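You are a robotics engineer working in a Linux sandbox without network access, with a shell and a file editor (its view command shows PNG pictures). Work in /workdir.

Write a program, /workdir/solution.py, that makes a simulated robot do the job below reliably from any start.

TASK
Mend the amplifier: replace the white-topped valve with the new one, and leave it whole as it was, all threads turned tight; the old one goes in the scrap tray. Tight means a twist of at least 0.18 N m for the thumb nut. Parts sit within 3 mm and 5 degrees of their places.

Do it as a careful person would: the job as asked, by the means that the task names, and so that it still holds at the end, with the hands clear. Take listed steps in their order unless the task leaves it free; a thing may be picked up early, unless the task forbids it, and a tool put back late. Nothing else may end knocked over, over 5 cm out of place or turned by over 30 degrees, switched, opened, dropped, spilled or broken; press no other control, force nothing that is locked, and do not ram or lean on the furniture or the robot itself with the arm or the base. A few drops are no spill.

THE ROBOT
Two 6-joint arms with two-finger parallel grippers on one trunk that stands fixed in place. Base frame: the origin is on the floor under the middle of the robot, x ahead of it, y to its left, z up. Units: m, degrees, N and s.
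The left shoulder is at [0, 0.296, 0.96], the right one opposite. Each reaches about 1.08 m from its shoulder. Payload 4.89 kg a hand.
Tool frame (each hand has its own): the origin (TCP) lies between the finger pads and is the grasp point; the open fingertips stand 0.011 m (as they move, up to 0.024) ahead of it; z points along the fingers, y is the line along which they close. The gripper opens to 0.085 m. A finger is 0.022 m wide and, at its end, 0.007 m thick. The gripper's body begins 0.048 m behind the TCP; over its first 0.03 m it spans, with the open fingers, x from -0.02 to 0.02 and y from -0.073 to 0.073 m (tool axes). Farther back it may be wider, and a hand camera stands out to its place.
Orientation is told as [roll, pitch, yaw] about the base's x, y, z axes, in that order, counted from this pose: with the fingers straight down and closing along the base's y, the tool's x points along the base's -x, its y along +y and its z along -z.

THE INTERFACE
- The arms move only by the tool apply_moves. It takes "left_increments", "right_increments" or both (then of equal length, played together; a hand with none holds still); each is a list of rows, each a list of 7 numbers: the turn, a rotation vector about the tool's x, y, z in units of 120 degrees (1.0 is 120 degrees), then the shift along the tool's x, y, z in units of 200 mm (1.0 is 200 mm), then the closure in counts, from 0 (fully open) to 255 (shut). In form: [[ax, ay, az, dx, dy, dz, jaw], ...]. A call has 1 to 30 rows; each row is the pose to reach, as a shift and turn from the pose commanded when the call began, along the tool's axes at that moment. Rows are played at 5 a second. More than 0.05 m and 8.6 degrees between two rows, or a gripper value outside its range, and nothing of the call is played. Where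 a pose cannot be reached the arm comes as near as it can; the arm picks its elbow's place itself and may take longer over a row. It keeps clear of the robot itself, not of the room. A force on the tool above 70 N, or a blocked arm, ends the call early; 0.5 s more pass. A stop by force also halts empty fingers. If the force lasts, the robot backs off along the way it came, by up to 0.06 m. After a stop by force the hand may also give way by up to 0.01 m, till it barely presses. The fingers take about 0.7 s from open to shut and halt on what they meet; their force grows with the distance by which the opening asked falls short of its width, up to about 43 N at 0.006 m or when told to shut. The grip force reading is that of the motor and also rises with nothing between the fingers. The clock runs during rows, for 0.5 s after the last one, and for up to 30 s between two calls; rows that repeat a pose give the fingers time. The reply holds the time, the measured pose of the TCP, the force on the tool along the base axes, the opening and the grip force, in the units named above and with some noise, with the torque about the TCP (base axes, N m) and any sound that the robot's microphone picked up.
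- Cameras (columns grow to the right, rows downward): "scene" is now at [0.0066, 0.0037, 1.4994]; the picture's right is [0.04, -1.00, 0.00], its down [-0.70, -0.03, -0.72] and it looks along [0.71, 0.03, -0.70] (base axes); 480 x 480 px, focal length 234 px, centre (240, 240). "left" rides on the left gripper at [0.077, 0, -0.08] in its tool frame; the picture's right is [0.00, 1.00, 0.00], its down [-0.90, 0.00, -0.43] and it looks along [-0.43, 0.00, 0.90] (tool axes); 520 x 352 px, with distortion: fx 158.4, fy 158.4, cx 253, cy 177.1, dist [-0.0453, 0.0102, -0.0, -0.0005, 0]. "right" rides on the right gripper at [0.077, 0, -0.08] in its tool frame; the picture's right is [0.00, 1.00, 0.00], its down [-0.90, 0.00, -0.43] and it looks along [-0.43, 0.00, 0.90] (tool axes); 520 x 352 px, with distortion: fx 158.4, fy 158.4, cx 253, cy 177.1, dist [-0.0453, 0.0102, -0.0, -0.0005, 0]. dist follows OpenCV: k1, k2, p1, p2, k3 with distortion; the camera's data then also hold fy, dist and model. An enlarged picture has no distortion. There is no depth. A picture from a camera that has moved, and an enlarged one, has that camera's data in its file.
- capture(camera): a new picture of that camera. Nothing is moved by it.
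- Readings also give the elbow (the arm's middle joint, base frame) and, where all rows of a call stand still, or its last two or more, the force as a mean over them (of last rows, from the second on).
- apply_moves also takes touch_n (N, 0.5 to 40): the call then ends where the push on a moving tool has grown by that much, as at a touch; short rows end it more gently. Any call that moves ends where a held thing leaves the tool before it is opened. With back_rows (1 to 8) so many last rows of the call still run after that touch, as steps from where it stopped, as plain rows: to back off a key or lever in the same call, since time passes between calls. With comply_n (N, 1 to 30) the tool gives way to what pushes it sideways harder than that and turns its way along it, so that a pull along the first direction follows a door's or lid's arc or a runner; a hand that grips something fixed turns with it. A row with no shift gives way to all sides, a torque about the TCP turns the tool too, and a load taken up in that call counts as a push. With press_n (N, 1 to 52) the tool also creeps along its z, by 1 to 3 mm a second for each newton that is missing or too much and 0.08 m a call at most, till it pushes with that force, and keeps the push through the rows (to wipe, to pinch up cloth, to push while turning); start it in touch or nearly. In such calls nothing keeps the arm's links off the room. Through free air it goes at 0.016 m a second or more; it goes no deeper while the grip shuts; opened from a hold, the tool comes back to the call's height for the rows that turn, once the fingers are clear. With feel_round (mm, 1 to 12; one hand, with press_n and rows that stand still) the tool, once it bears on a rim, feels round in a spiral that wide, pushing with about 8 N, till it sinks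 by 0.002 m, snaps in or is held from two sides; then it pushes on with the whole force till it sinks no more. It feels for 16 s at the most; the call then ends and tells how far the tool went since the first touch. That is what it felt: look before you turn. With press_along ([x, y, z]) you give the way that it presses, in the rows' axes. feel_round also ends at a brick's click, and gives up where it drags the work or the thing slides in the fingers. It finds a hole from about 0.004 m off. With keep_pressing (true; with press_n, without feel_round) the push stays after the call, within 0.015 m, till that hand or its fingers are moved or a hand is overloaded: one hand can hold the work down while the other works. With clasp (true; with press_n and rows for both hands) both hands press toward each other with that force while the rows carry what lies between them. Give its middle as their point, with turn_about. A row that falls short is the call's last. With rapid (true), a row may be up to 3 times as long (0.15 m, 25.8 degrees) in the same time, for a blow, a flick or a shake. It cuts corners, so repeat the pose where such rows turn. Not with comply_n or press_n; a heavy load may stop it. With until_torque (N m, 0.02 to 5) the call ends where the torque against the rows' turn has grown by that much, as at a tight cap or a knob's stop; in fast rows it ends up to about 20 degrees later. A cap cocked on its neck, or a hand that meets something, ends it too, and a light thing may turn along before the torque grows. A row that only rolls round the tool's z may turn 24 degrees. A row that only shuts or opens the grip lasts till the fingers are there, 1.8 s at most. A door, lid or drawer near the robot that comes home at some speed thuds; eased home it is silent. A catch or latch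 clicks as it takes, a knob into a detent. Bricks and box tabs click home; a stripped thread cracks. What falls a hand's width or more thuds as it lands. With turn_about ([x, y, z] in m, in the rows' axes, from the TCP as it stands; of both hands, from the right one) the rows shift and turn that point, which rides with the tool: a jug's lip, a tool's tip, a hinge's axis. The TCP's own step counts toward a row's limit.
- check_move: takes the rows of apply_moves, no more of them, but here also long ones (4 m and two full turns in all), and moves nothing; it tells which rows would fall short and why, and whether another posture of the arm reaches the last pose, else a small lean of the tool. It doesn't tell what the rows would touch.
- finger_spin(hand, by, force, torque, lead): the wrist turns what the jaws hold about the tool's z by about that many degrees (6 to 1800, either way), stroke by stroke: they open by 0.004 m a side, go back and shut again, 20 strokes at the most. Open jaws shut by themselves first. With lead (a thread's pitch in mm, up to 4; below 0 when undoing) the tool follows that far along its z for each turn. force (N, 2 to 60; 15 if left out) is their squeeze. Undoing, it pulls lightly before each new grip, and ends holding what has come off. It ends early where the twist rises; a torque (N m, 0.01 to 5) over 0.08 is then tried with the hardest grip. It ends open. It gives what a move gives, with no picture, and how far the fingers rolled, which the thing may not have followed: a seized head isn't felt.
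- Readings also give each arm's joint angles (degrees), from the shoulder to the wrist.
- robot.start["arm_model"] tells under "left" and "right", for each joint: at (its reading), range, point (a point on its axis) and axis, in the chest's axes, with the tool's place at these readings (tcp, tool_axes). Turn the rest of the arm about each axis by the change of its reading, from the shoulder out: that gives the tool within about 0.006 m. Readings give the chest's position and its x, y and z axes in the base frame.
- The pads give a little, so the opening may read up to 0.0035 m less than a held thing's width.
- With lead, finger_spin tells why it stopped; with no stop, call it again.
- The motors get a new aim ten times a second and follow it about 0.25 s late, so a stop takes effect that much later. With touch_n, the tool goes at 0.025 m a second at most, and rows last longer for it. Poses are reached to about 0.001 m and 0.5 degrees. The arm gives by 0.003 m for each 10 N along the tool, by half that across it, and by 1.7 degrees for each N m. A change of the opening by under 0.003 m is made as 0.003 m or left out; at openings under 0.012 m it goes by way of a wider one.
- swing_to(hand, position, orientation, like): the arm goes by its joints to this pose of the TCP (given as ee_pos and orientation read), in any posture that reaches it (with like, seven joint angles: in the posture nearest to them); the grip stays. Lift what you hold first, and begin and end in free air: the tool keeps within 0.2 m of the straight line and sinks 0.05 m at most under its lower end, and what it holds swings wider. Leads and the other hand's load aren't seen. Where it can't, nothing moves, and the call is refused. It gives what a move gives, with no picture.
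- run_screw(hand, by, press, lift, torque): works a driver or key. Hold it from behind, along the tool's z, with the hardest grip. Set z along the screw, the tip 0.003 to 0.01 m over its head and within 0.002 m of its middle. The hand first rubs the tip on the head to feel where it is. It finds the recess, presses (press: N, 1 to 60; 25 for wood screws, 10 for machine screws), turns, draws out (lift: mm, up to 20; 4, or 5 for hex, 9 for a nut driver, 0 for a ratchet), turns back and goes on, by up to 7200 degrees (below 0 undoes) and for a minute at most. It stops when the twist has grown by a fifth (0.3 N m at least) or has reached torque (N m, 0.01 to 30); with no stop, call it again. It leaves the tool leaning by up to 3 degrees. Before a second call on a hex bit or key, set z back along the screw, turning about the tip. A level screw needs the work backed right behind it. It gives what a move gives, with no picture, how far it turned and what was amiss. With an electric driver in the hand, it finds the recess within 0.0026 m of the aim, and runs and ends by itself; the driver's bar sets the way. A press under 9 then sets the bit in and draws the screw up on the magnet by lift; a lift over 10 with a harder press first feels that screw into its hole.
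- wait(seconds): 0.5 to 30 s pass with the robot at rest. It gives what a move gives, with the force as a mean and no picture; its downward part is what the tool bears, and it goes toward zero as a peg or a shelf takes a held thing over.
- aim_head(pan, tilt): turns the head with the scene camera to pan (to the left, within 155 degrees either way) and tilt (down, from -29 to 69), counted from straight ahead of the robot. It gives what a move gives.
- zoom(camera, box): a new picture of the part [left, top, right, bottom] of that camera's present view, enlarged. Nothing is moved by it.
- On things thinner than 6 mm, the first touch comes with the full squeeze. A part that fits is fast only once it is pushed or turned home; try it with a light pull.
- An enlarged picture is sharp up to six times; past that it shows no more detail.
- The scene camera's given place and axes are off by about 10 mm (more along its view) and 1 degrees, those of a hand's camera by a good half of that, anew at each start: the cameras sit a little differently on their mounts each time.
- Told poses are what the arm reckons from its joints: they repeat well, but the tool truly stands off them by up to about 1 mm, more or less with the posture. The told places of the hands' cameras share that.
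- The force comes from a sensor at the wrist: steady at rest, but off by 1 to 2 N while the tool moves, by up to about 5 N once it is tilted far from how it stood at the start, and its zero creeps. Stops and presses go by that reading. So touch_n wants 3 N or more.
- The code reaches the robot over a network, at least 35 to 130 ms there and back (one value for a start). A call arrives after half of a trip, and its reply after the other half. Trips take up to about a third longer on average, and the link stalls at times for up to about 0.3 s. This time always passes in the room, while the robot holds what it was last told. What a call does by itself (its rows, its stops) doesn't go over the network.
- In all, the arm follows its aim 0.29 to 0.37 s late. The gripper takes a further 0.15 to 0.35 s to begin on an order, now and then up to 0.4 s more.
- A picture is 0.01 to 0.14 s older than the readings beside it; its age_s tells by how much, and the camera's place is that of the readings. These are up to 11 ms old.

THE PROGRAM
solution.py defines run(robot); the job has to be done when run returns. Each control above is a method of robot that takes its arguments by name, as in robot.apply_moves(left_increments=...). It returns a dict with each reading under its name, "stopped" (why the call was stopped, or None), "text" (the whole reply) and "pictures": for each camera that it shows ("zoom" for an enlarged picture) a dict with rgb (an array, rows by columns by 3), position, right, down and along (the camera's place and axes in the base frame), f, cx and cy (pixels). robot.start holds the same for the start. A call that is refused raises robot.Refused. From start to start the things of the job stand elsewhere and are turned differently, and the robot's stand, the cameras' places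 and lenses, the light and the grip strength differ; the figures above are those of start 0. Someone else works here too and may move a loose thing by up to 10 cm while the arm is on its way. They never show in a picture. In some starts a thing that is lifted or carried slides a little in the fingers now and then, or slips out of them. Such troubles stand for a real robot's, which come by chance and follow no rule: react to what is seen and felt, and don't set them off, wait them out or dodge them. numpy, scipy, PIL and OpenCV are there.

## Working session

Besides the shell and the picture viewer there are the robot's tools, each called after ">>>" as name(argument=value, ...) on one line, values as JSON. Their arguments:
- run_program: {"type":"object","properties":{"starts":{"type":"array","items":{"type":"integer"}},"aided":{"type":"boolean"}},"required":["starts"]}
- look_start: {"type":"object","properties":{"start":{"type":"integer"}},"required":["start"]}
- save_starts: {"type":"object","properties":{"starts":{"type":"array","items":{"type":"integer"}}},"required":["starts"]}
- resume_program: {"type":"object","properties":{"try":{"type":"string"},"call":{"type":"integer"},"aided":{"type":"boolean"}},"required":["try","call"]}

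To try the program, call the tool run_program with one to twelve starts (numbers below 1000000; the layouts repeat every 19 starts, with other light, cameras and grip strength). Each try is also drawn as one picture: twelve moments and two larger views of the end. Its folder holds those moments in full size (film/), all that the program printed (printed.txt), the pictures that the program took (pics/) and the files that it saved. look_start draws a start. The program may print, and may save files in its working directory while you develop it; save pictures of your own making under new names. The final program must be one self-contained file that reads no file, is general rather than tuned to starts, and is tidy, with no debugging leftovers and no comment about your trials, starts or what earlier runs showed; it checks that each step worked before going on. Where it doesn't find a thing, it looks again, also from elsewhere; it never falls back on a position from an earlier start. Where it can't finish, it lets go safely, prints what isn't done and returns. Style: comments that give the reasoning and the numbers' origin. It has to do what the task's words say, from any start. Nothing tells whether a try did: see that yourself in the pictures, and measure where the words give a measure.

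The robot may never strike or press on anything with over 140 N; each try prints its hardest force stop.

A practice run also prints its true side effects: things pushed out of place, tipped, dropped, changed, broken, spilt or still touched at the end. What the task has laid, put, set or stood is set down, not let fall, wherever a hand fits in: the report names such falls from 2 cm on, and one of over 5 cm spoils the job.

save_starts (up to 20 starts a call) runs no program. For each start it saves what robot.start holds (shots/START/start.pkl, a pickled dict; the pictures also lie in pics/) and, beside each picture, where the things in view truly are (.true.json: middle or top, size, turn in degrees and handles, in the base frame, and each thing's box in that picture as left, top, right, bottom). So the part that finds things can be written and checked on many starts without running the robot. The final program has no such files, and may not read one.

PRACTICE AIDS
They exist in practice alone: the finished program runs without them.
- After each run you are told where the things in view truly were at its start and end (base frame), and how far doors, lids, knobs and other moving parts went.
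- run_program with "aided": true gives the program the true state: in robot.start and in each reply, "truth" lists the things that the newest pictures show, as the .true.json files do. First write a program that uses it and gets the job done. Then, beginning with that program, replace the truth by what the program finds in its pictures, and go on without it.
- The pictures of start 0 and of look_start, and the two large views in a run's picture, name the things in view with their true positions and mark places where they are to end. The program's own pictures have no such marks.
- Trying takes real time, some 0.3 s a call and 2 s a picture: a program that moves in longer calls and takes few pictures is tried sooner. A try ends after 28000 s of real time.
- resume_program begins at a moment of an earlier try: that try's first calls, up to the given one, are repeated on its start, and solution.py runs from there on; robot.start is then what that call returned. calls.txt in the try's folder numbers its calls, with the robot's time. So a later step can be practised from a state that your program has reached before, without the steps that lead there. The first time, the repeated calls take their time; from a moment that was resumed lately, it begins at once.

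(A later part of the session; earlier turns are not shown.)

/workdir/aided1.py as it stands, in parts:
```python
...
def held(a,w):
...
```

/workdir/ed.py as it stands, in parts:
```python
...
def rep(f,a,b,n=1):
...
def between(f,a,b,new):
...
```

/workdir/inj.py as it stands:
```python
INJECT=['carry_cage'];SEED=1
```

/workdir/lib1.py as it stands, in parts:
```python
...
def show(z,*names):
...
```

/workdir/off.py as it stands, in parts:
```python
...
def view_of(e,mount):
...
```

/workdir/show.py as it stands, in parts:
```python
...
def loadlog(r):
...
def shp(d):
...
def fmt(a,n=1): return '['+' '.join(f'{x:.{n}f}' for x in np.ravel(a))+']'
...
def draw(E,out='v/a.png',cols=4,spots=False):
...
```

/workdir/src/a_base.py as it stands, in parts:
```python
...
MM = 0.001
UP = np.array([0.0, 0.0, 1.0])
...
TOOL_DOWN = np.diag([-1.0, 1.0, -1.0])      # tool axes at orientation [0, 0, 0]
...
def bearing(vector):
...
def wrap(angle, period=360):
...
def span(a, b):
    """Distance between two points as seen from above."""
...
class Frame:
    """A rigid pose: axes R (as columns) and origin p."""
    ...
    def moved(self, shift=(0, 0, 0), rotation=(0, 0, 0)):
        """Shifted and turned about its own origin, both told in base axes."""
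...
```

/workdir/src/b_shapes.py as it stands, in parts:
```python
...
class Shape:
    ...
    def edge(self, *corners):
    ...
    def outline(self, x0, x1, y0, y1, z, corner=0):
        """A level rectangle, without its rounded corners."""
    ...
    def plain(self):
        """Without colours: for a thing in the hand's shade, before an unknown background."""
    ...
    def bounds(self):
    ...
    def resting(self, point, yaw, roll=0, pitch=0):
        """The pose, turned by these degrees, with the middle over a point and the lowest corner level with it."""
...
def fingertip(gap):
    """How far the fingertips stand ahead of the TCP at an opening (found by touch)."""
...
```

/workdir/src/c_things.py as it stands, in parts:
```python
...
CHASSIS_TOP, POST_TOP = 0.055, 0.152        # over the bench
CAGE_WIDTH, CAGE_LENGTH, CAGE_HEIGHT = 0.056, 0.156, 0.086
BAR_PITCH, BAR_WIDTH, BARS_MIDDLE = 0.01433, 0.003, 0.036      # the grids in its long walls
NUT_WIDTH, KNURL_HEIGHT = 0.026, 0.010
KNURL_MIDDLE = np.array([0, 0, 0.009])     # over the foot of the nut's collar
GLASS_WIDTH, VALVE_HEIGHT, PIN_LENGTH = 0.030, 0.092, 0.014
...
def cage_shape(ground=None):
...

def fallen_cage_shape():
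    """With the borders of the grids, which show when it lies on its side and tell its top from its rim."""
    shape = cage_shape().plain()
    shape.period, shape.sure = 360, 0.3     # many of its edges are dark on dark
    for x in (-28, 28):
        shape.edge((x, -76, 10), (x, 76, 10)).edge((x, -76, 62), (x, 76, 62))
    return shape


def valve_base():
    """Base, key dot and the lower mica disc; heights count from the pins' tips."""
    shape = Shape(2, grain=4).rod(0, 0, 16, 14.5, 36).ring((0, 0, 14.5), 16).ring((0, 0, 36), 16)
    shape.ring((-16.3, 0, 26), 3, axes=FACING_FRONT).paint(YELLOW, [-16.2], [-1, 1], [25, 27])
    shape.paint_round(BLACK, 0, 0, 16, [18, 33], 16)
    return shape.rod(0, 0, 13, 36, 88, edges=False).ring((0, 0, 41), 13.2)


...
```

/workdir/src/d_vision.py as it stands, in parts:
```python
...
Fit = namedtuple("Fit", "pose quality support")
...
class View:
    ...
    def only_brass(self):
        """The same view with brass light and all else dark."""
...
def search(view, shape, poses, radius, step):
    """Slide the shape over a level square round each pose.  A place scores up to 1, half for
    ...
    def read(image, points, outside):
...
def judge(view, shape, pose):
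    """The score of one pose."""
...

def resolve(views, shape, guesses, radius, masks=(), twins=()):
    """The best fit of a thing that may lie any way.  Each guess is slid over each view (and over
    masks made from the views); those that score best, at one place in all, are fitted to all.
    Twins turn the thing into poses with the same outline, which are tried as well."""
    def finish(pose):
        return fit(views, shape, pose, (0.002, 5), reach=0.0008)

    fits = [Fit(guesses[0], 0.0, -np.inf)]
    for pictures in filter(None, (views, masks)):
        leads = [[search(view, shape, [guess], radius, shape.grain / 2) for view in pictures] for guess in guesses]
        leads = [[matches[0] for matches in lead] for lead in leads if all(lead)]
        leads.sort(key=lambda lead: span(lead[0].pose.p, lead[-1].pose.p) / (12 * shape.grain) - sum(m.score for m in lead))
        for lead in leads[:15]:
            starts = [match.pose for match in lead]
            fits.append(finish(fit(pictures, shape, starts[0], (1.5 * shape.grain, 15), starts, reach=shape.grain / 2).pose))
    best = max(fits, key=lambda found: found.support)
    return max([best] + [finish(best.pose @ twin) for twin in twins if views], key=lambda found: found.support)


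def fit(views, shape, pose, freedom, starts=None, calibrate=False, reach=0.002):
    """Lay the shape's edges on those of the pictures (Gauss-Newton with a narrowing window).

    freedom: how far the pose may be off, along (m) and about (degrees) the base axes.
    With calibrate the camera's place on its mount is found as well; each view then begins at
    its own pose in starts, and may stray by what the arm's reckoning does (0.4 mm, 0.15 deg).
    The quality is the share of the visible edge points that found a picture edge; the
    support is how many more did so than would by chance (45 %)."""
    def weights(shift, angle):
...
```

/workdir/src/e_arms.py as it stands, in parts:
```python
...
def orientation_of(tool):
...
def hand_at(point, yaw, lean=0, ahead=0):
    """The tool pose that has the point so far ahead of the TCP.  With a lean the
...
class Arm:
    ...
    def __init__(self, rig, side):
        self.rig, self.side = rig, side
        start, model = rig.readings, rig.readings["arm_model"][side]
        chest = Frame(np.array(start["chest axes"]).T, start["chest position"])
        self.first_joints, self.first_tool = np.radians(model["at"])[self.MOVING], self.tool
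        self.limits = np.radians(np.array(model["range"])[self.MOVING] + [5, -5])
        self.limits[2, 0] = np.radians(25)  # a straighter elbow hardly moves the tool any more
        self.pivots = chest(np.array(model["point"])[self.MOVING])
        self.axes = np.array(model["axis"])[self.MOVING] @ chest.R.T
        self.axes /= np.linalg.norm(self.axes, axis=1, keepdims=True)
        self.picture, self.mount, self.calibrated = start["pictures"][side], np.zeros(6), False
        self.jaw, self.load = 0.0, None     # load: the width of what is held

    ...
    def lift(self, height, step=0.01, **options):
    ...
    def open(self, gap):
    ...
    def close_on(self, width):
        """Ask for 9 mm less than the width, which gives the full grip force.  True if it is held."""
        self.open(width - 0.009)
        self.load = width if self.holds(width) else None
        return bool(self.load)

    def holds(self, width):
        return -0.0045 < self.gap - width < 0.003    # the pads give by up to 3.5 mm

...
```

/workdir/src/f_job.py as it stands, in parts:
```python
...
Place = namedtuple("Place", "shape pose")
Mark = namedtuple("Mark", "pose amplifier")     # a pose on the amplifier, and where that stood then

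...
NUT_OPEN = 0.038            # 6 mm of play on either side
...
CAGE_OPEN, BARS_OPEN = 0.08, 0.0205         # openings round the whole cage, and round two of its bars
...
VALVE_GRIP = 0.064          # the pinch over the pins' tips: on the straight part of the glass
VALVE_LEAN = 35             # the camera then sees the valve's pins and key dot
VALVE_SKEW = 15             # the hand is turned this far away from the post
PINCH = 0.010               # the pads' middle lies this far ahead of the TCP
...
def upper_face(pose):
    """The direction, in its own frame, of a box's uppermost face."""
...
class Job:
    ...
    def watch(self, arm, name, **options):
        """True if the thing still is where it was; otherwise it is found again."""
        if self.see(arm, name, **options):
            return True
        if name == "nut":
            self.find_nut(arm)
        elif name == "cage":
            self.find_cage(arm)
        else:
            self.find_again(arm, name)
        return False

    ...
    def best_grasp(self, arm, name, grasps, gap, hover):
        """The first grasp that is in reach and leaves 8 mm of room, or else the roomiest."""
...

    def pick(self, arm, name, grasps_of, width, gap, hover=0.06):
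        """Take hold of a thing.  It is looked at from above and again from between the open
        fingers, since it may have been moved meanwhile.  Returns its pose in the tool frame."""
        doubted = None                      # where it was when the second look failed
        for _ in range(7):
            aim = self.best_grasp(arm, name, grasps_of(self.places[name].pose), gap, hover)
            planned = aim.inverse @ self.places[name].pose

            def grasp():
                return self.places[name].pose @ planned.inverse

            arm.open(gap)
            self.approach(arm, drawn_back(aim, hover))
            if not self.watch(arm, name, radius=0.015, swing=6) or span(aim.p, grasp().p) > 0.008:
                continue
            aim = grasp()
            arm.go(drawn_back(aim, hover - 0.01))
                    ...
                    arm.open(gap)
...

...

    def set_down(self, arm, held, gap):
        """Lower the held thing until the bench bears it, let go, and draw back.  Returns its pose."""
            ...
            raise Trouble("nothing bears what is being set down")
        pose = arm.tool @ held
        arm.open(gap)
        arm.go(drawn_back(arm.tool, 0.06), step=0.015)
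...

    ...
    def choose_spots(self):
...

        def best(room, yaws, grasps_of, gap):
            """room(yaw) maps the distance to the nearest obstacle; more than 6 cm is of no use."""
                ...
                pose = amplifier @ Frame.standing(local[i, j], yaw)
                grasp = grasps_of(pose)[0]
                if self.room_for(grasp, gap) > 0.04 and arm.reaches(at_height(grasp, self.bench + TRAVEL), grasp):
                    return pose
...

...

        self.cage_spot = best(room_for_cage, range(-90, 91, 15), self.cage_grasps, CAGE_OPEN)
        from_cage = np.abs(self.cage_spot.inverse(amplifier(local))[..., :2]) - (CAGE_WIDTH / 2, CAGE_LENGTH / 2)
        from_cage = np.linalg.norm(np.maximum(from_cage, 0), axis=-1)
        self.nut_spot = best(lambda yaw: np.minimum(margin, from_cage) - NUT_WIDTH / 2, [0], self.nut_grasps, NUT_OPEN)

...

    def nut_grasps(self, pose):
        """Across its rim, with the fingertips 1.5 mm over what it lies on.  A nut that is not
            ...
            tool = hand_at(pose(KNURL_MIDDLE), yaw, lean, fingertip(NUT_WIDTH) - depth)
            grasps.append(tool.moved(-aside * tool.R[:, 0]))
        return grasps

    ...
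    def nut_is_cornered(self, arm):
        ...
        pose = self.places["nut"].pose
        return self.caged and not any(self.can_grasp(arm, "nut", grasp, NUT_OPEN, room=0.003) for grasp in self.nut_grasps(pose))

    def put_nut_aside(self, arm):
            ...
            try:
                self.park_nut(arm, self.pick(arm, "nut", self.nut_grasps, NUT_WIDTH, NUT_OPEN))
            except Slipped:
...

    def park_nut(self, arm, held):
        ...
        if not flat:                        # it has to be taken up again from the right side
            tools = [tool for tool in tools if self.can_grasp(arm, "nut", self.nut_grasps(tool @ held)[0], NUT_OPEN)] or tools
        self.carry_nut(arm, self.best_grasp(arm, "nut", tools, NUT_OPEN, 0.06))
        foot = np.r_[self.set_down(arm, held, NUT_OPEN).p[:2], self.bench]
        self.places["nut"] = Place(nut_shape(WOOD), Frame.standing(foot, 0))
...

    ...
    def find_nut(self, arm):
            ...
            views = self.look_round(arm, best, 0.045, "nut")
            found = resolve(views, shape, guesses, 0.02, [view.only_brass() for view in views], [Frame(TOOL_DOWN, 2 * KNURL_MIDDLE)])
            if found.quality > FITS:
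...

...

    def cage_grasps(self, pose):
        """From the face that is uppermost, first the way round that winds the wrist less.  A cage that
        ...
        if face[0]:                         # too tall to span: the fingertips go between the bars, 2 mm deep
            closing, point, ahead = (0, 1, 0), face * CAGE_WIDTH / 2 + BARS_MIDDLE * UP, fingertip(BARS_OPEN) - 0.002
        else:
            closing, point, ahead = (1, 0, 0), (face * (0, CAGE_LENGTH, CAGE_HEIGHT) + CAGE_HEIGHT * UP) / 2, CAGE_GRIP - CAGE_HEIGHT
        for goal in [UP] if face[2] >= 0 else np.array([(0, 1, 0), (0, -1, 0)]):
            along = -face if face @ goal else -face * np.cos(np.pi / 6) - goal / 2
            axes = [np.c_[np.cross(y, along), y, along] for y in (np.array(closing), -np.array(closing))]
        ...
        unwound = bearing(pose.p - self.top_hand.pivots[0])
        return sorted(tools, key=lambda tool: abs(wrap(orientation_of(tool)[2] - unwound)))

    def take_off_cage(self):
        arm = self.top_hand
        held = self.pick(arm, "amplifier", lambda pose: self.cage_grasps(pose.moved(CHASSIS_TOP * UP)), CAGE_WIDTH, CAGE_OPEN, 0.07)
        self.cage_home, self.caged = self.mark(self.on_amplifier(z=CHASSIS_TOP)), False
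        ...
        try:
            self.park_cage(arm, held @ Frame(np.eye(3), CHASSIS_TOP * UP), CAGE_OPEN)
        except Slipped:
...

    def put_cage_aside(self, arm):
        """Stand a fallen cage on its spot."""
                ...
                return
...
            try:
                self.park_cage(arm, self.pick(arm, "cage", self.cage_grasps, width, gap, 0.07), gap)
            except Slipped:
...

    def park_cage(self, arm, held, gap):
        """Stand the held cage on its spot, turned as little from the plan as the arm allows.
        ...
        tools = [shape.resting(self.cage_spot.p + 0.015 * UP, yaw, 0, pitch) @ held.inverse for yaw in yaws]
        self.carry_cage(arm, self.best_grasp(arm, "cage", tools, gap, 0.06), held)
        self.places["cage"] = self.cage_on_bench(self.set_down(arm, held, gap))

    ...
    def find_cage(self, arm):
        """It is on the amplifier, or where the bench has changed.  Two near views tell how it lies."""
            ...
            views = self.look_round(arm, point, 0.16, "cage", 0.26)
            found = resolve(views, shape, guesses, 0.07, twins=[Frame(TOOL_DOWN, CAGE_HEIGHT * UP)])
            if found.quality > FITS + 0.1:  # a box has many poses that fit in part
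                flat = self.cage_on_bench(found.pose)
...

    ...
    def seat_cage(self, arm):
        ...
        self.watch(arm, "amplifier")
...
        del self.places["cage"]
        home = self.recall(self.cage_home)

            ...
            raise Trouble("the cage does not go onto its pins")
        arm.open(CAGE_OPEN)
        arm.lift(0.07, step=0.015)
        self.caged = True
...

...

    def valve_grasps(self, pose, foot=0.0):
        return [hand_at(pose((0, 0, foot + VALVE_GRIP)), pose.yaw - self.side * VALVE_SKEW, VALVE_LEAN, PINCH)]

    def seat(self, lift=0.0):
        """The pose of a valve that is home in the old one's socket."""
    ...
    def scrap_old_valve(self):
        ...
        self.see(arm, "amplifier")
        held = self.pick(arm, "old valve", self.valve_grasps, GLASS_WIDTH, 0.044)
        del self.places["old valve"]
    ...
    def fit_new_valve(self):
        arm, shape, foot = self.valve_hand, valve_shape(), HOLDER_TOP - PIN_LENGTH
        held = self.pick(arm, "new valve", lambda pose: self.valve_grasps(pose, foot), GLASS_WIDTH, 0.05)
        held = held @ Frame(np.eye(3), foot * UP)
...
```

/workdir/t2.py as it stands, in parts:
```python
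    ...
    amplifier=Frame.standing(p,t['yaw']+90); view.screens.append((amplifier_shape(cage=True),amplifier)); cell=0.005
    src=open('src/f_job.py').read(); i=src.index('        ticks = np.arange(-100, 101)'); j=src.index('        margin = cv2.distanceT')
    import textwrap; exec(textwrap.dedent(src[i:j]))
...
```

>>> run_program(starts=[28,25,26], aided=true)

```text
start 28: the program ran to its end; ended at 388 s after 213 calls; force stops 0; side effects: none; picture: runs/041_start28/film.png
truly, at the start (base frame, m): guitar amplifier middle [0.696, -0.061, 0.926], turned -73.0 degrees; valve cage middle [0.676, -0.067, 0.948], turned -73.0 degrees; brown output valve middle [0.689, -0.108, 0.934], turned -73.0 degrees; new valve middle [0.632, 0.154, 0.904], turned -106.0 degrees; thumb nut middle [0.676, -0.067, 0.998], turned -73.0 degrees; white-topped valve middle [0.664, -0.026, 0.937], turned -73.0 degrees; scrap top [0.728, 0.298, 0.854], turned -109.0 degrees; valve holder middle [0.632, 0.154, 0.861], turned -106.0 degrees; scrap tray middle [0.728, 0.298, 0.865], turned -109.0 degrees
truly, at the end (base frame, m): guitar amplifier middle [0.696, -0.061, 0.926], turned -73.0 degrees; valve cage middle [0.686, -0.359, 0.878], turned 98.0 degrees; brown output valve middle [0.689, -0.108, 0.934], turned -73.0 degrees; new valve middle [0.663, -0.026, 0.937], turned -73.0 degrees; thumb nut middle [0.609, -0.254, 0.857], turned 174.0 degrees; white-topped valve middle [0.728, 0.3, 0.87], turned 70.0 degrees; scrap top [0.728, 0.297, 0.854], turned -109.0 degrees; guitar pick middle [0.889, -0.206, 0.857], turned -30.0 degrees; guitar pick middle [0.859, -0.175, 0.857], turned -70.0 degrees; electric guitar middle [1.026, -0.229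, 0.883], turned -90.0 degrees; guitar tuner middle [0.9, -0.08, 0.865], turned -90.0 degrees; braided pickup lead middle [1.123, -0.52, 0.889]
truly, parts that move: a string tuning key turns from -3600 (shut) to 1080 (open) degrees: 0 at the start, 0 to 0 on the way, 0 at the end; tuner power key slides from 0 (shut) to 2 (open) mm: -0 at the start, -0 to -0 on the way, -0 at the end; low e string tuning key turns from -3600 (shut) to 1080 (open) degrees: 0 at the start, 0 to 0 on the way, 0 at the end; d string tuning key turns from -3600 (shut) to 1080 (open) degrees: 0 at the start, 0 to 0 on the way, 0 at the end
INJECT carry_cage 7 of 25
Stopped, because the cage could not be gripped. Not done: put the cage back; put the nut back and tighten it.
time 388.1

start 25: the program ran to its end; ended at 491 s after 244 calls; force stops 0; side effects: none; picture: runs/041_start25/film.png
truly, at the start (base frame, m): guitar amplifier middle [0.758, -0.148, 0.926], turned -78.0 degrees; valve cage middle [0.738, -0.153, 0.948], turned -78.0 degrees; brown output valve middle [0.747, -0.195, 0.934], turned -78.0 degrees; new valve middle [0.771, 0.058, 0.904], turned -97.0 degrees; thumb nut middle [0.738, -0.153, 0.998], turned -78.0 degrees; white-topped valve middle [0.729, -0.111, 0.937], turned -78.0 degrees; scrap top [0.761, 0.17, 0.854], turned -101.0 degrees
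truly, at the end (base frame, m): guitar amplifier middle [0.758, -0.148, 0.926], turned -78.0 degrees; valve cage middle [0.738, -0.152, 0.948], turned 101.0 degrees; brown output valve middle [0.747, -0.195, 0.934], turned -78.0 degrees; new valve middle [0.729, -0.11, 0.937], turned -78.0 degrees; thumb nut middle [0.738, -0.153, 0.998], turned -95.0 degrees; white-topped valve middle [0.761, 0.168, 0.87], turned 68.0 degrees; scrap top [0.761, 0.17, 0.854], turned -101.0 degrees
truly, parts that move: d string tuning key turns from -3600 (shut) to 1080 (open) degrees: 0 at the start, 0 to 0 on the way, 0 at the end; tuner power key slides from 0 (shut) to 2 (open) mm: -0 at the start, -0 to -0 on the way, -0 at the end; a string tuning key turns from -3600 (shut) to 1080 (open) degrees: 0 at the start, 0 to 0 on the way, 0 at the end; low e string tuning key turns from -3600 (shut) to 1080 (open) degrees: 0 at the start, 0 to 0 on the way, 0 at the end
INJECT carry_cage 16 of 23
The amplifier is mended.
time 491.4

start 26: the program ran to its end; ended at 540 s after 266 calls; force stops 0; side effects: none; picture: runs/041_start26/film.png
truly, at the start (base frame, m): guitar amplifier middle [0.731, -0.193, 0.926], turned -120.0 degrees; valve cage middle [0.713, -0.182, 0.948], turned -120.0 degrees; brown output valve middle [0.692, -0.219, 0.934], turned -120.0 degrees; new valve middle [0.801, 0.091, 0.904], turned -100.0 degrees; thumb nut middle [0.713, -0.182, 0.998], turned -120.0 degrees; white-topped valve middle [0.735, -0.145, 0.937], turned -120.0 degrees; scrap top [0.762, 0.239, 0.854], turned -63.0 degrees
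truly, at the end (base frame, m): guitar amplifier middle [0.731, -0.193, 0.926], turned -120.0 degrees; valve cage middle [0.713, -0.183, 0.948], turned 60.0 degrees; brown output valve middle [0.692, -0.219, 0.934], turned -120.0 degrees; new valve middle [0.734, -0.145, 0.937], turned -120.0 degrees; thumb nut middle [0.713, -0.182, 0.998], turned -142.0 degrees; white-topped valve middle [0.757, 0.239, 0.87], turned 117.0 degrees; scrap top [0.762, 0.239, 0.854], turned -63.0 degrees
truly, parts that move: a string tuning key turns from -3600 (shut) to 1080 (open) degrees: 0 at the start, 0 to 0 on the way, 0 at the end; tuner power key slides from 0 (shut) to 2 (open) mm: -0 at the start, -0 to -0 on the way, -0 at the end; low e string tuning key turns from -3600 (shut) to 1080 (open) degrees: 0 at the start, 0 to 0 on the way, 0 at the end; d string tuning key turns from -3600 (shut) to 1080 (open) degrees: 0 at the start, 0 to 0 on the way, 0 at the end
INJECT carry_cage 15 of 30
166.8 take_off_cage/park_cage/carry_cage ['stopped in row 5 (right hand): the held thing left the tool; the commanded ']
355.8 put_cage_back/seat_cage/carry_cage/carry ['stopped in row 7 (right hand): the held thing left the tool; the commanded ']
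The amplifier is mended.
time 540.3
```

```bash
cd /workdir && python3 show.py 041_start28 see | grep -n "cage" | tail -32 | cut -c1-180; python3 show.py 041_start28 move | tail -7 | cut -c1-190; python3 show.py 041_start26 see | grep  "cage" | tail -18 | cut -c1-180
```

```text
18:94 152.5 NOTE STATE 77 take_off_cage
19:98 158.9 take_off_cage/pick/watch/see LOC r r0.015 s=0.80 d[-0.6 -0.1 0.3] -0.0 tilt0.0 guitar a err[0.3 0.8 1.4] 0.1 tt0
20:102 163.2 take_off_cage/pick/see LOC r r0.008 s=0.78 d[0.1 0.3 0.2] -0.0 tilt0.0 guitar a err[0.4 1.1 1.7] 0.1 tt0
21:106 171.1 NOTE STATE 86 find_cage
22:116 184.8 take_off_cage/find_cage LOC r rres s=0.74 d[-5.7 -8.9 -29.7] 9.4 tilt1.8 valve ca err[-13.1 -2.2 -58.3] 179.4 tt90
48:196 283.4 NOTE STATE 149 put_cage_back
49:199 287.6 put_cage_back/seat_cage/watch/see LOC r r0.008 s=0.59 d[-0.1 1.0 -0.3] -0.2 tilt0.0 guitar a err[1.3 1.1 -0.0] 0.2 tt0
50:203 294.3 put_cage_back/seat_cage/pick/watch/see LOC r r0.015 s=0.32 d[7.1 -0.8 -2.8] -0.5 tilt1.8 valve ca err[-6.0 -3.0 -61.0] 178.9 tt90
51:209 301.1 put_cage_back/seat_cage/pick/watch/see LOC r r0.015 s=0.28 d[0.9 0.2 -1.4] 0.5 tilt1.8 valve ca err[-5.1 -2.8 -62.4] 179.4 tt90
52:210 301.1 NOTE STATE 159 find_cage
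53:220 314.0 put_cage_back/seat_cage/pick/watch/find_cage LOC r rres s=0.86 d[-37.4 -8.3 28.3] -139.1 tilt90.5 valve ca err[-42.2 -5.4 0.6] 30.9 tt90
54:224 328.7 put_cage_back/seat_cage/pick/watch/see LOC r r0.015 s=0.55 d[-0.4 -0.5 0.7] 0.0 tilt90.0 valve ca err[-42.6 -5.9 1.0] 30.9 tt90
55:228 333.3 put_cage_back/seat_cage/pick/see LOC r r0.008 s=0.53 d[0.0 -0.2 0.4] 0.0 tilt90.0 valve ca err[-42.5 -6.1 1.4] 31.0 tt90
56:235 341.3 put_cage_back/seat_cage/pick/watch/see LOC r r0.015 s=0.55 d[0.5 3.6 -0.3] -0.7 tilt90.0 valve ca err[-43.0 -5.5 1.1] 31.2 tt90
57:239 345.8 put_cage_back/seat_cage/pick/see LOC r r0.008 s=0.53 d[0.0 -0.2 0.6] 0.0 tilt90.0 valve ca err[-43.0 -5.7 1.7] 31.2 tt90
58:246 353.3 put_cage_back/seat_cage/pick/watch/see LOC r r0.015 s=0.54 d[-5.4 1.0 -0.7] -0.8 tilt90.0 valve ca err[-42.3 -5.7 1.0] 31.5 tt90
59:250 357.8 put_cage_back/seat_cage/pick/see LOC r r0.008 s=0.52 d[0.2 -0.1 0.3] 0.1 tilt90.0 valve ca err[-42.1 -5.8 1.3] 31.6 tt90
60:257 365.4 put_cage_back/seat_cage/pick/watch/see LOC r r0.015 s=0.53 d[-5.7 0.5 -0.4] -0.2 tilt90.0 valve ca err[-42.8 -5.3 0.9] 31.3 tt90
61:261 369.7 put_cage_back/seat_cage/pick/see LOC r r0.008 s=0.52 d[0.1 -0.2 0.5] 0.1 tilt90.0 valve ca err[-42.8 -5.5 1.5] 31.4 tt90
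62:267 376.3 put_cage_back/seat_cage/pick/watch/see LOC r r0.015 s=0.52 d[-3.5 0.5 -0.4] -0.1 tilt90.0 valve ca err[-42.3 -5.1 1.1] 31.3 tt90
63:271 380.9 put_cage_back/seat_cage/pick/see LOC r r0.008 s=0.53 d[-0.0 -0.5 0.5] 0.0 tilt90.0 valve ca err[-42.3 -5.5 1.6] 31.3 tt90
265 376.3 seat_cage/pick/approach r n1 [735.5 -352.9 988.2] [-0.1 -30.1 -172.2] F[-0.2 -1.6 -0.8] Tz-0.12 g80.0/0   
268 377.5 seat_cage/pick r n1 [726.0 -354.3 979.2] [0.0 -29.7 -172.2] F[0.1 -1.6 -0.4] Tz-0.12 g80.0/0   
269 380.9 seat_cage/pick r n13 [696.4 -358.1 926.3] [0.6 -29.9 -172.5] F[-0.1 -1.3 -0.3] Tz-0.08 g80.0/0 {'touch_n': 5}  
272 382.1 seat_cage/pick r n1 [696.4 -358.2 926.2] [-0.1 -30.3 -172.2] F[0.0 -1.3 -0.6] Tz-0.08 g80.0/0   
273 383.6 seat_cage/pick r n1 [696.7 -357.7 926.8] [-0.1 -30.2 -172.2] F[0.0 -1.5 -0.5] Tz-0.11 g47.3/0   
274 386.4 seat_cage/pick r n1 [696.4 -357.7 927.0] [-0.1 -30.3 -172.2] F[-0.4 -1.6 -0.5] Tz-0.1 g80.0/0   
275 388.1 seat_cage/pick r n5 [731.4 -352.9 987.3] [-0.1 -30.3 -172.2] F[-0.6 -1.1 -0.8] Tz-0.08 g80.0/0   
119 202.8 take_off_cage/put_cage_aside/pick/watch/see LOC r r0.015 s=0.61 d[0.2 -0.0 0.3] -0.0 tilt0.7 valve ca err[-1.2 0.9 0.8] -0.0 tt0
123 207.1 take_off_cage/put_cage_aside/pick/see LOC r r0.008 s=0.62 d[-0.2 0.1 0.3] 0.0 tilt0.7 valve ca err[-1.5 0.9 1.1] 0.0 tt0
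209 314.1 NOTE STATE 160 put_cage_back
212 317.6 put_cage_back/seat_cage/watch/see LOC r r0.008 s=0.60 d[0.5 0.5 -0.4] 0.1 tilt0.0 guitar a err[-0.3 0.5 -0.1] 0.2 tt0
215 321.0 put_cage_back/seat_cage/pick/watch/see LOC r r0.015 s=0.63 d[8.4 22.8 0.8] -1.1 tilt0.0 valve ca err[0.3 -11.6 0.3] -0.2 tt0
218 322.4 put_cage_back/seat_cage/pick/watch/see LOC r r0.015 s=0.33 d[23.7 17.8 0.5] -1.2 tilt0.0 valve ca err[12.0 -56.8 0.8] 0.6 tt0
219 322.4 NOTE STATE 166 find_cage
229 337.1 put_cage_back/seat_cage/pick/watch/find_cage LOC r rres s=0.84 d[10.3 -5.8 -0.1] 12.4 tilt0.2 valve ca err[-0.9 -0.4 0.4] 0.4 tt0
233 347.7 put_cage_back/seat_cage/pick/watch/see LOC r r0.015 s=0.81 d[0.3 -0.1 0.1] -0.0 tilt0.0 valve ca err[-0.5 -0.4 0.6] 0.4 tt0
237 352.1 put_cage_back/seat_cage/pick/see LOC r r0.008 s=0.70 d[0.2 -0.1 0.2] 0.0 tilt0.0 valve ca err[-0.4 -0.5 0.9] 0.4 tt0
240 355.8 NOTE STATE 183 find_cage
250 369.7 put_cage_back/find_cage LOC r rres s=0.83 d[27.5 -15.3 -0.1] -168.9 tilt0.3 valve ca err[-1.8 0.5 0.4] -179.9 tt0
253 379.8 put_cage_back/seat_cage/watch/see LOC r r0.008 s=0.59 d[0.2 -0.5 -0.2] -0.1 tilt0.0 guitar a err[-0.1 -0.0 -0.3] 0.1 tt0
257 384.4 put_cage_back/seat_cage/pick/watch/see LOC r r0.015 s=0.63 d[0.5 -0.2 0.3] -0.1 tilt0.0 valve ca err[-1.0 0.4 0.9] -179.9 tt0
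261 388.7 put_cage_back/seat_cage/pick/see LOC r r0.008 s=0.65 d[0.0 -0.0 0.1] 0.0 tilt0.0 valve ca err[-1.0 0.4 0.9] -179.9 tt0
266 397.8 put_cage_back/seat_cage INH r r s=0.51 d[-1.5 0.1 -2.0] -0.2 tilt0.3 valve ca err[-0.8 -0.1 2.6] -179.7 tt1
269 399.0 put_cage_back/seat_cage INH r r s=0.51 d[-0.3 0.1 0.3] -0.1 tilt0.5 valve ca err[-1.0 0.3 1.5] -179.8 tt0
277 414.2 put_cage_back/seat_cage/see LOC r r0.008 s=0.81 d[-0.6 0.1 1.0] -0.0 tilt0.0 guitar a err[-0.7 0.0 0.8] 0.1 tt0
```

```bash
cd /workdir && python3 - <<'E'
exec(open('/workdir/show.py').read().split("if __name__")[0])
L=loadlog('041_start28'); print([(e['i'],e['kind']) for e in L[106:118]]); e=L[116]; print(e['src']['truth']['valve cage'],e['guess'][1])
draw([L[110],L[113],L[116]],cols=3)
E
```

```text
[(106, 'note'), (107, 'move'), (108, 'move'), (109, 'pic'), (110, 'pic'), (111, 'move'), (112, 'move'), (113, 'pic'), (114, 'move'), (115, 'pic'), (116, 'locate'), (117, 'move')]
{'name': 'valve cage', 'centre': [0.706, -0.363, 0.878], 'size': [0.156, 0.056, 0.086], 'yaw': 100.0, 'tilt': 90, 'foot_top_z': [0.85, 0.906]} [ 0.6987 -0.3563  0.8494]
```

View /workdir/v/a.png

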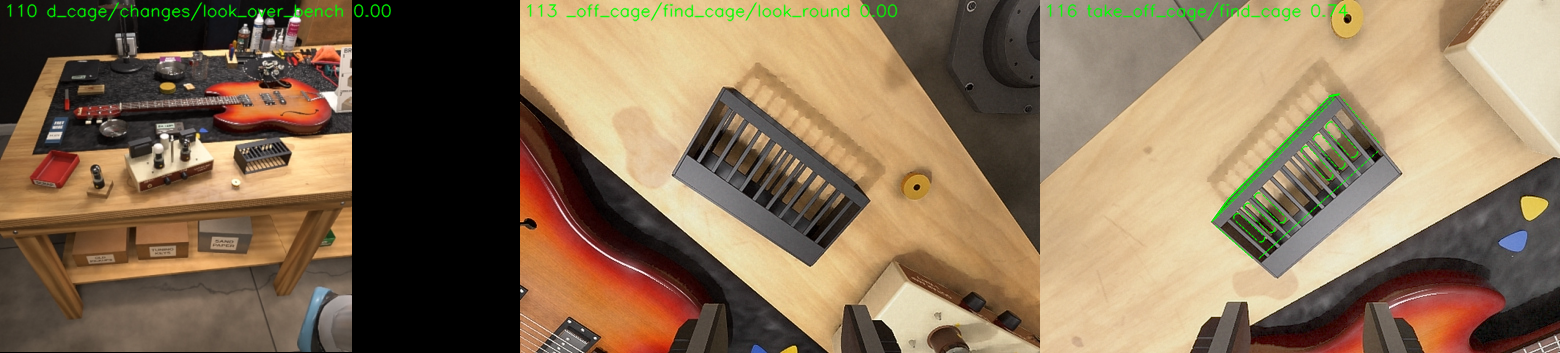

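```bash
cd /workdir && cat > p1.py <<'E'
from ed import *
f='f_job.py'
between('c_things.py','''def fallen_cage_shape():''','''def valve_base():''','''def fallen_cage_shape(grids=False):
    """The grids tell its top from its rim when it lies on its side, but are too fine for a coarse search."""
    shape = cage_shape().plain()
    shape.period, shape.sure = 360, 0.3     # many of its edges are dark on dark
    for x in (-28, 28) * grids:
        shape.edge((x, -76, 10), (x, 76, 10)).edge((x, -76, 62), (x, 76, 62))
        for y in (np.arange(10) - 4.5) * BAR_PITCH / MM:
            shape.edge((x, y - 1.5, 10), (x, y - 1.5, 62)).edge((x, y + 1.5, 10), (x, y + 1.5, 62))
    return shape


''')
between('d_vision.py','''def resolve(''','''def fit(views''','''def resolve(views, shape, guesses, radius, floor, twin, masks=(), detailed=None):
    """The best fit of a thing that may lie any way, but not sunk into the floor (a height).
    Each guess is slid over each view (and over masks made from the views); those that score best,
    at one place in all, are fitted to all.  The twin turns it into a pose with the same outline."""
    def finish(pose):
        found = fit(views, detailed or shape, pose, (0.002, 5), reach=0.0008)
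        sunk = found.pose(shape.middle)[2] < floor + (shape.bounds[1] - shape.middle).min() - 0.005
        return Fit(pose, 0.0, -np.inf) if sunk else found

    fits = [Fit(guesses[0], 0.0, -np.inf)]
    for pictures in filter(None, (views, masks)):
        leads = [[search(view, shape, [guess], radius, shape.grain / 2) for view in pictures] for guess in guesses]
        leads = [[matches[0] for matches in lead] for lead in leads if all(lead)]
        leads.sort(key=lambda lead: span(lead[0].pose.p, lead[-1].pose.p) / (12 * shape.grain) - sum(m.score for m in lead))
        for lead in leads[:15]:
            starts = [match.pose for match in lead]
            pose = fit(pictures, shape, starts[0], (1.5 * shape.grain, 15), starts, reach=shape.grain / 2).pose
            fits += [finish(pose), finish(pose @ twin)]
    return max(fits, key=lambda found: found.support)


''')
rep(f,'''0.02, [view.only_brass() for view in views], [Frame(TOOL_DOWN, 2 * KNURL_MIDDLE)])''','''0.02, self.bench, Frame(TOOL_DOWN, 2 * KNURL_MIDDLE), [view.only_brass() for view in views])''')
rep(f,'''0.07, twins=[Frame(TOOL_DOWN, CAGE_HEIGHT * UP)])''','''0.07, self.bench, Frame(TOOL_DOWN, CAGE_HEIGHT * UP), detailed=fallen_cage_shape(True))''')
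E
python3 p1.py; cat > t1.py <<'E'
exec(open('show.py').read().split("if __name__")[0])
from multiprocessing import Pool
cases=[]
for r in sys.argv[1:]:
    L=loadlog(r)
    for e in L:
        if e['kind']=='locate' and e['radius']=='res' and 'find_cage' in e['tag']:
            P=[x for x in L[:e['i']] if x['kind']=='pic'][-2:]; V=[]
            for p in P:
                v=view_of(p,e['mount']); v.screens+=[(shp(a),Frame(R,q)) for a,R,q in e['screens']]; V.append(v)
            t=P[-1]['truth'].get('valve cage') or [x for x in L if x['kind']=='pic'][-1]['truth']['valve cage']
            amp=np.array(P[-1]['truth']['guitar amplifier']['centre']) if 'guitar amplifier' in P[-1]['truth'] else np.zeros(3)
            cases.append((r,e['i'],V,e['guess'][1],t,amp))
def go(k):
    r,i,V,point,t,amp=cases[k]; shape=fallen_cage_shape(); t0=time.time()
    tilts = [(roll, 0) for roll in (0, 25, 50, 70, 90, 115, 180)] + [(0, 25), (0, 50), (0, 90), (90, 25), (90, -25)]
    levels=(0,0.055,0.1) if span(point,amp)<0.18 else (0,)
    guesses=[shape.resting(np.r_[point[:2],0.85+l],way,*tl) for l in levels for way in range(0,360,12) for tl in tilts]
    f=resolve(V,shape,guesses,0.07,0.85,Frame(TOOL_DOWN,CAGE_HEIGHT*UP),detailed=fallen_cage_shape(True))
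    return f"{r} {i} off{span(point,t['centre'])*1000:.0f} q{f.quality:.2f} s{f.support:.0f} err{fmt((f.pose(shape.middle)-t['centre'])*1000)} tilt{f.pose.tilt:.0f}/{t['tilt']} yaw{wrap(bearing(f.pose.R[:,1])-t['yaw'],180):.0f} j{[round(judge(v,shape,f.pose),2) for v in V]} {time.time()-t0:.0f}s"
with Pool(4) as p: print('\n'.join(p.map(go,range(len(cases)))))
E
nproc; python3 t1.py 036_start28 039_start28 041_start28 041_start25 041_start26
```

```text
2
036_start28 116 off11 q0.77 s211 err[2.7 0.6 -4.0] tilt178/180 yaw-0 j[0.52, 0.48] 19s
039_start28 10 off11 q0.80 s232 err[0.7 1.0 -0.1] tilt180/180 yaw-0 j[0.59, 0.57] 21s
039_start28 35 off150 q0.45 s1 err[174.6 -139.3 -38.0] tilt173/90 yaw-73 j[0.13, 0.14] 21s
039_start28 40 off66 q0.78 s340 err[-0.5 0.6 1.5] tilt90/90 yaw65 j[0.66, 0.62] 20s
039_start28 45 off63 q0.66 s154 err[-0.0 1.5 1.0] tilt90/90 yaw-52 j[0.72, 0.41] 20s
039_start28 50 off186 q0.44 s-7 err[-149.5 7.5 -35.3] tilt168/90 yaw-55 j[0.01, 0.02] 21s
041_start28 116 off10 q0.85 s416 err[0.1 1.4 0.2] tilt91/90 yaw-1 j[0.61, 0.59] 18s
041_start28 220 off6 q0.85 s413 err[0.2 1.5 0.2] tilt90/90 yaw-1 j[0.61, 0.61] 20s
041_start25 115 off55 q0.79 s444 err[0.1 -0.8 -0.6] tilt90/90 yaw-0 j[0.45, 0.45] 21s
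041_start26 115 off1 q0.80 s304 err[-1.1 0.6 0.5] tilt1/0 yaw-0 j[0.56, 0.55] 27s
041_start26 229 off12 q0.82 s482 err[-1.0 -0.3 0.6] tilt0/0 yaw0 j[0.61, 0.61] 21s
041_start26 250 off33 q0.81 s468 err[-1.4 0.5 0.2] tilt0/0 yaw0 j[0.62, 0.61] 19s
```

```bash
cd /workdir && cat > p1.py <<'E'
from ed import *
import re
f='f_job.py'
rep(f,'''Mark = namedtuple("Mark", "pose amplifier")     # a pose''','''Grip = namedtuple("Grip", "tools width gap")    # tool poses, best first; the width held; the opening before
Mark = namedtuple("Mark", "pose amplifier")     # a pose''')
rep(f,'''    def pick(self, arm, name, grasps_of, width, gap, hover=0.06):''','''    def pick(self, arm, name, grip_of, hover=0.06):''')
rep(f,'''            aim = self.best_grasp(arm, name, grasps_of(self.places[name].pose), gap, hover)
''','''            tools, width, gap = grip_of(self.places[name].pose)
            aim = self.best_grasp(arm, name, tools, gap, hover)
''')
rep(f,'''                    arm.open(gap)
                doubted''','''                    arm.release()
                doubted''')
rep(f,'''    def set_down(self, arm, held, gap):''','''    def set_down(self, arm, held):''')
rep(f,'''        pose = arm.tool @ held
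        arm.open(gap)''','''        pose = arm.tool @ held
        arm.release()''')
rep(f,'''        def best(room, yaws, grasps_of, gap):''','''        def best(room, yaws, grip_of):''')
rep(f,'''                grasp = grasps_of(pose)[0]
''','''                (grasp, *_), _, gap = grip_of(pose)
''')
rep(f,'''self.cage_grasps, CAGE_OPEN)''','''self.cage_grip)''')
rep(f,'''[0], self.nut_grasps, NUT_OPEN)''','''[0], self.nut_grip)''')
rep(f,'''    def nut_grasps(self, pose):''','''    def nut_grip(self, pose):''')
rep(f,'''tool.R[:, 0]))
        return grasps''','''tool.R[:, 0]))
        return Grip(grasps, NUT_WIDTH, NUT_OPEN)''')
rep(f,'''for grasp in self.nut_grasps(pose))''','''for grasp in self.nut_grip(pose).tools)''')
rep(f,'''self.nut_grasps, NUT_WIDTH, NUT_OPEN)''','''self.nut_grip)''',2)
rep(f,'''self.nut_grasps(tool @ held)[0]''','''self.nut_grip(tool @ held).tools[0]''')
rep(f,'''self.set_down(arm, held, NUT_OPEN)''','''self.set_down(arm, held)''')
rep(f,'''    def cage_grasps(self, pose):''','''    def cage_grip(self, pose):''')
rep(f,'''fingertip(BARS_OPEN) - 0.002
''','''fingertip(BARS_OPEN) - 0.002
            width, gap = BAR_PITCH + BAR_WIDTH, BARS_OPEN
''')
rep(f,'''CAGE_GRIP - CAGE_HEIGHT
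''','''CAGE_GRIP - CAGE_HEIGHT
            width, gap = CAGE_WIDTH, CAGE_OPEN
''')
rep(f,'''        return sorted(tools, key=lambda tool: abs(wrap(orientation_of(tool)[2] - unwound)))''','''        return Grip(sorted(tools, key=lambda tool: abs(wrap(orientation_of(tool)[2] - unwound))), width, gap)''')
rep(f,'''self.cage_grasps(pose.moved(CHASSIS_TOP * UP)), CAGE_WIDTH, CAGE_OPEN, 0.07)''','''self.cage_grip(pose.moved(CHASSIS_TOP * UP)), 0.07)''')
rep(f,'''CHASSIS_TOP * UP), CAGE_OPEN)''','''CHASSIS_TOP * UP))''')
rep(f,'''            width, gap = (BAR_PITCH + BAR_WIDTH, BARS_OPEN) if upper_face(pose)[0] else (CAGE_WIDTH, CAGE_OPEN)
''','')
rep(f,'''self.cage_grasps, width, gap, 0.07), gap)''','''self.cage_grip, 0.07))''')
rep(f,'''    def park_cage(self, arm, held, gap):''','''    def park_cage(self, arm, held):''')
rep(f,'''"cage", tools, gap, 0.06), held)''','''"cage", tools, arm.opening, 0.06), held)''')
rep(f,'''self.set_down(arm, held, gap))''','''self.set_down(arm, held))''')
rep(f,'''FITS + 0.1:  #''','''FITS + 0.05: #''')
rep(f,'''                self.find_cage(arm)
                if self.places["cage"].pose.tilt > 20:
                    self.put_cage_aside(arm)
''','''                self.find_cage(arm)
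''')
rep(f,'''        held = self.pick(arm, "cage", self.cage_grasps, CAGE_WIDTH, CAGE_OPEN, 0.07)
''','''        held = self.pick(arm, "cage", self.cage_grip, 0.07)
        if held.R[2, 2] > -0.98:            # it had fallen over, and is not held from its top
            self.park_cage(arm, held)
            return False
''')
rep(f,'''        arm.open(CAGE_OPEN)
        arm.lift(0.07''','''        arm.release()
        arm.lift(0.07''')
between(f,'''    def valve_grasps(self''','''    def seat(self''','''    def valve_grip(self, pose, foot=0.0):
        tool = hand_at(pose((0, 0, foot + VALVE_GRIP)), pose.yaw - self.side * VALVE_SKEW, VALVE_LEAN, PINCH)
        return Grip([tool], GLASS_WIDTH, 0.044 if foot == 0 else 0.05)

''')
rep(f,'''self.valve_grasps, GLASS_WIDTH, 0.044)''','''self.valve_grip)''')
rep(f,'''self.valve_grasps(pose, foot), GLASS_WIDTH, 0.05)''','''self.valve_grip(pose, foot))''')
rep('e_arms.py','''        self.open(width - 0.009)
''','''        self.opening = self.gap
        self.open(width - 0.009)
''')
rep('e_arms.py','''    def holds(self, width):''','''    def release(self):
        """Open as far as the fingers were when they closed: that much room is known to be there."""
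        self.open(self.opening)

    def holds(self, width):''')
rep('e_arms.py','''        self.jaw, self.load = 0.0, None     # load: the width of what is held''','''        self.jaw, self.opening = 0.0, self.gap
        self.load = None                    # the width of what is held''')
E
python3 p1.py && python3 build.py && echo "INJECT=['lay_in_tray','fit_new_valve'];SEED=1" > inj.py; python3 build.py inj.py dev.py; grep -n "grasps" src/f_job.py | head -20
```

```text
1707 lines
unused [] []
1800 lines
198:    def best_grasp(self, arm, name, grasps, gap, hover):
200:        for grasp in sorted(grasps, key=lambda grasp: -min(self.room_for(grasp, gap, name), 0.008)):
401:        rise, grasps = knurl_rise(pose.tilt), []
409:            grasps.append(tool.moved(-aside * tool.R[:, 0]))
410:        return Grip(grasps, NUT_WIDTH, NUT_OPEN)
```

>>> run_program(starts=[27,29,30], aided=true)

```text
start 27: the program ran to its end; ended at 243 s after 125 calls; force stops 0; side effects: none; picture: runs/042_start27/film.png
truly, at the start (base frame, m): guitar amplifier middle [0.691, -0.035, 0.926], turned -102.0 degrees; valve cage middle [0.67, -0.03, 0.948], turned -102.0 degrees; brown output valve middle [0.661, -0.073, 0.934], turned -102.0 degrees; new valve middle [0.692, 0.156, 0.904], turned -81.0 degrees; thumb nut middle [0.67, -0.03, 0.998], turned -102.0 degrees; white-topped valve middle [0.679, 0.012, 0.937], turned -102.0 degrees; scrap top [0.78, 0.294, 0.854], turned -96.0 degrees; valve holder middle [0.692, 0.156, 0.861], turned -81.0 degrees; scrap tray middle [0.78, 0.294, 0.865], turned -96.0 degrees
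truly, at the end (base frame, m): guitar amplifier middle [0.691, -0.035, 0.926], turned -102.0 degrees; valve cage middle [0.753, -0.314, 0.893], turned -102.0 degrees; brown output valve middle [0.661, -0.073, 0.934], turned -102.0 degrees; new valve middle [0.681, 0.066, 0.92], turned 0.0 degrees; thumb nut middle [0.663, -0.254, 0.857], turned 82.0 degrees; white-topped valve middle [0.783, 0.292, 0.87], turned 73.0 degrees; scrap top [0.78, 0.294, 0.854], turned -96.0 degrees; valve holder middle [0.692, 0.156, 0.861], turned -81.0 degrees; offcut dish middle [0.955, 0.02, 0.871], turned -90.0 degrees; scrap tray middle [0.78, 0.294, 0.865], turned -96.0 degrees; guitar tuner middle [0.95, -0.18, 0.865], turned -90.0 degrees; tuner power key middle [0.936, -0.215, 0.875], slid to -0.0 (shut 0.0, open 0.002); fret wire box middle [0.99, 0.23, 0.863], turned -93.0 degrees; guitar pick middle [0.909, -0.276, 0.857], turned -70.0 degrees
truly, parts that move: a string tuning key turns from -3600 (shut) to 1080 (open) degrees: 0 at the start, 0 to 0 on the way, 0 at the end; d string tuning key turns from -3600 (shut) to 1080 (open) degrees: 0 at the start, 0 to 0 on the way, 0 at the end; tuner power key slides from 0 (shut) to 2 (open) mm: -0 at the start, -0 to -0 on the way, -0 at the end; low e string tuning key turns from -3600 (shut) to 1080 (open) degrees: 0 at the start, 0 to 0 on the way, 0 at the end
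INJECT fit_new_valve 8 of 13
Stopped, because . Not done: fit the new valve; put the cage back; put the nut back and tighten it.
time 242.8

start 29: the program ran to its end; ended at 317 s after 155 calls; force stops 0; side effects: none; picture: runs/042_start29/film.png
truly, at the start (base frame, m): guitar amplifier middle [0.661, -0.138, 0.926], turned -99.0 degrees; valve cage middle [0.64, -0.134, 0.948], turned -99.0 degrees; brown output valve middle [0.633, -0.177, 0.934], turned -99.0 degrees; new valve middle [0.608, 0.08, 0.904], turned -100.0 degrees; thumb nut middle [0.64, -0.134, 0.998], turned -99.0 degrees; white-topped valve middle [0.647, -0.092, 0.937], turned -99.0 degrees; scrap top [0.671, 0.234, 0.854], turned -96.0 degrees; valve holder middle [0.608, 0.08, 0.861], turned -100.0 degrees; scrap tray middle [0.671, 0.234, 0.865], turned -96.0 degrees
truly, at the end (base frame, m): guitar amplifier middle [0.661, -0.138, 0.926], turned -99.0 degrees; valve cage middle [0.718, -0.41, 0.893], turned -69.0 degrees; brown output valve middle [0.633, -0.177, 0.934], turned -99.0 degrees; new valve middle [0.65, -0.06, 0.921], turned 167.0 degrees; thumb nut middle [0.614, -0.413, 0.857], turned 103.0 degrees; white-topped valve middle [0.671, 0.233, 0.87], turned 73.0 degrees; scrap top [0.671, 0.234, 0.854], turned -96.0 degrees; valve holder middle [0.608, 0.08, 0.861], turned -100.0 degrees; guitar tuner middle [0.9, -0.13, 0.865], turned -90.0 degrees; offcut dish middle [0.905, 0.07, 0.871], turned -90.0 degrees; scrap tray middle [0.671, 0.234, 0.865], turned -96.0 degrees; a string tuning key middle [0.969, 0.129, 0.872], turned to 0.0 degrees (shut -3600.0, open 1080.0); d string tuning key middle [0.969, 0.169, 0.872], turned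 to 0.0 degrees (shut -3600.0, open 1080.0)
truly, parts that move: tuner power key slides from 0 (shut) to 2 (open) mm: -0 at the start, -0 to -0 on the way, -0 at the end; a string tuning key turns from -3600 (shut) to 1080 (open) degrees: 0 at the start, 0 to 0 on the way, 0 at the end; d string tuning key turns from -3600 (shut) to 1080 (open) degrees: 0 at the start, 0 to 0 on the way, 0 at the end
163.8 take_off_cage/park_cage/carry_cage ['stopped in row 5 (right hand): the held thing left the tool; the commanded ']
INJECT fit_new_valve 10 of 14
Stopped, because . Not done: fit the new valve; put the cage back; put the nut back and tighten it.
time 316.8

start 30: the program ran to its end; ended at 254 s after 126 calls; force stops 0; side effects: none; picture: runs/042_start30/film.png
truly, at the start (base frame, m): guitar amplifier middle [0.736, -0.122, 0.926], turned -99.0 degrees; valve cage middle [0.715, -0.118, 0.948], turned -99.0 degrees; brown output valve middle [0.709, -0.161, 0.934], turned -99.0 degrees; new valve middle [0.828, 0.114, 0.904], turned -64.0 degrees; thumb nut middle [0.715, -0.118, 0.998], turned -99.0 degrees; white-topped valve middle [0.722, -0.076, 0.937], turned -99.0 degrees; scrap top [0.821, 0.272, 0.854], turned -57.0 degrees
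truly, at the end (base frame, m): guitar amplifier middle [0.736, -0.121, 0.926], turned -99.0 degrees; valve cage middle [0.814, -0.397, 0.893], turned -99.0 degrees; brown output valve middle [0.709, -0.161, 0.934], turned -99.0 degrees; new valve middle [0.73, 0.024, 0.896], turned -104.0 degrees; thumb nut middle [0.72, -0.342, 0.857], turned 105.0 degrees; white-topped valve middle [0.823, 0.278, 0.87], turned 122.0 degrees; scrap top [0.821, 0.273, 0.854], turned -57.0 degrees; valve holder middle [0.828, 0.114, 0.861], turned -64.0 degrees; guitar tuner middle [1.0, -0.13, 0.865], turned -90.0 degrees; offcut dish middle [1.005, 0.07, 0.871], turned -90.0 degrees; scrap tray middle [0.821, 0.273, 0.865], turned -57.0 degrees
truly, parts that move: tuner power key slides from 0 (shut) to 2 (open) mm: -0 at the start, -0 to -0 on the way, -0 at the end; a string tuning key turns from -3600 (shut) to 1080 (open) degrees: 0 at the start, 0 to 0 on the way, 0 at the end; d string tuning key turns from -3600 (shut) to 1080 (open) degrees: 0 at the start, 0 to 0 on the way, 0 at the end
INJECT fit_new_valve 10 of 16
Stopped, because . Not done: fit the new valve; put the cage back; put the nut back and tighten it.
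time 253.7
```

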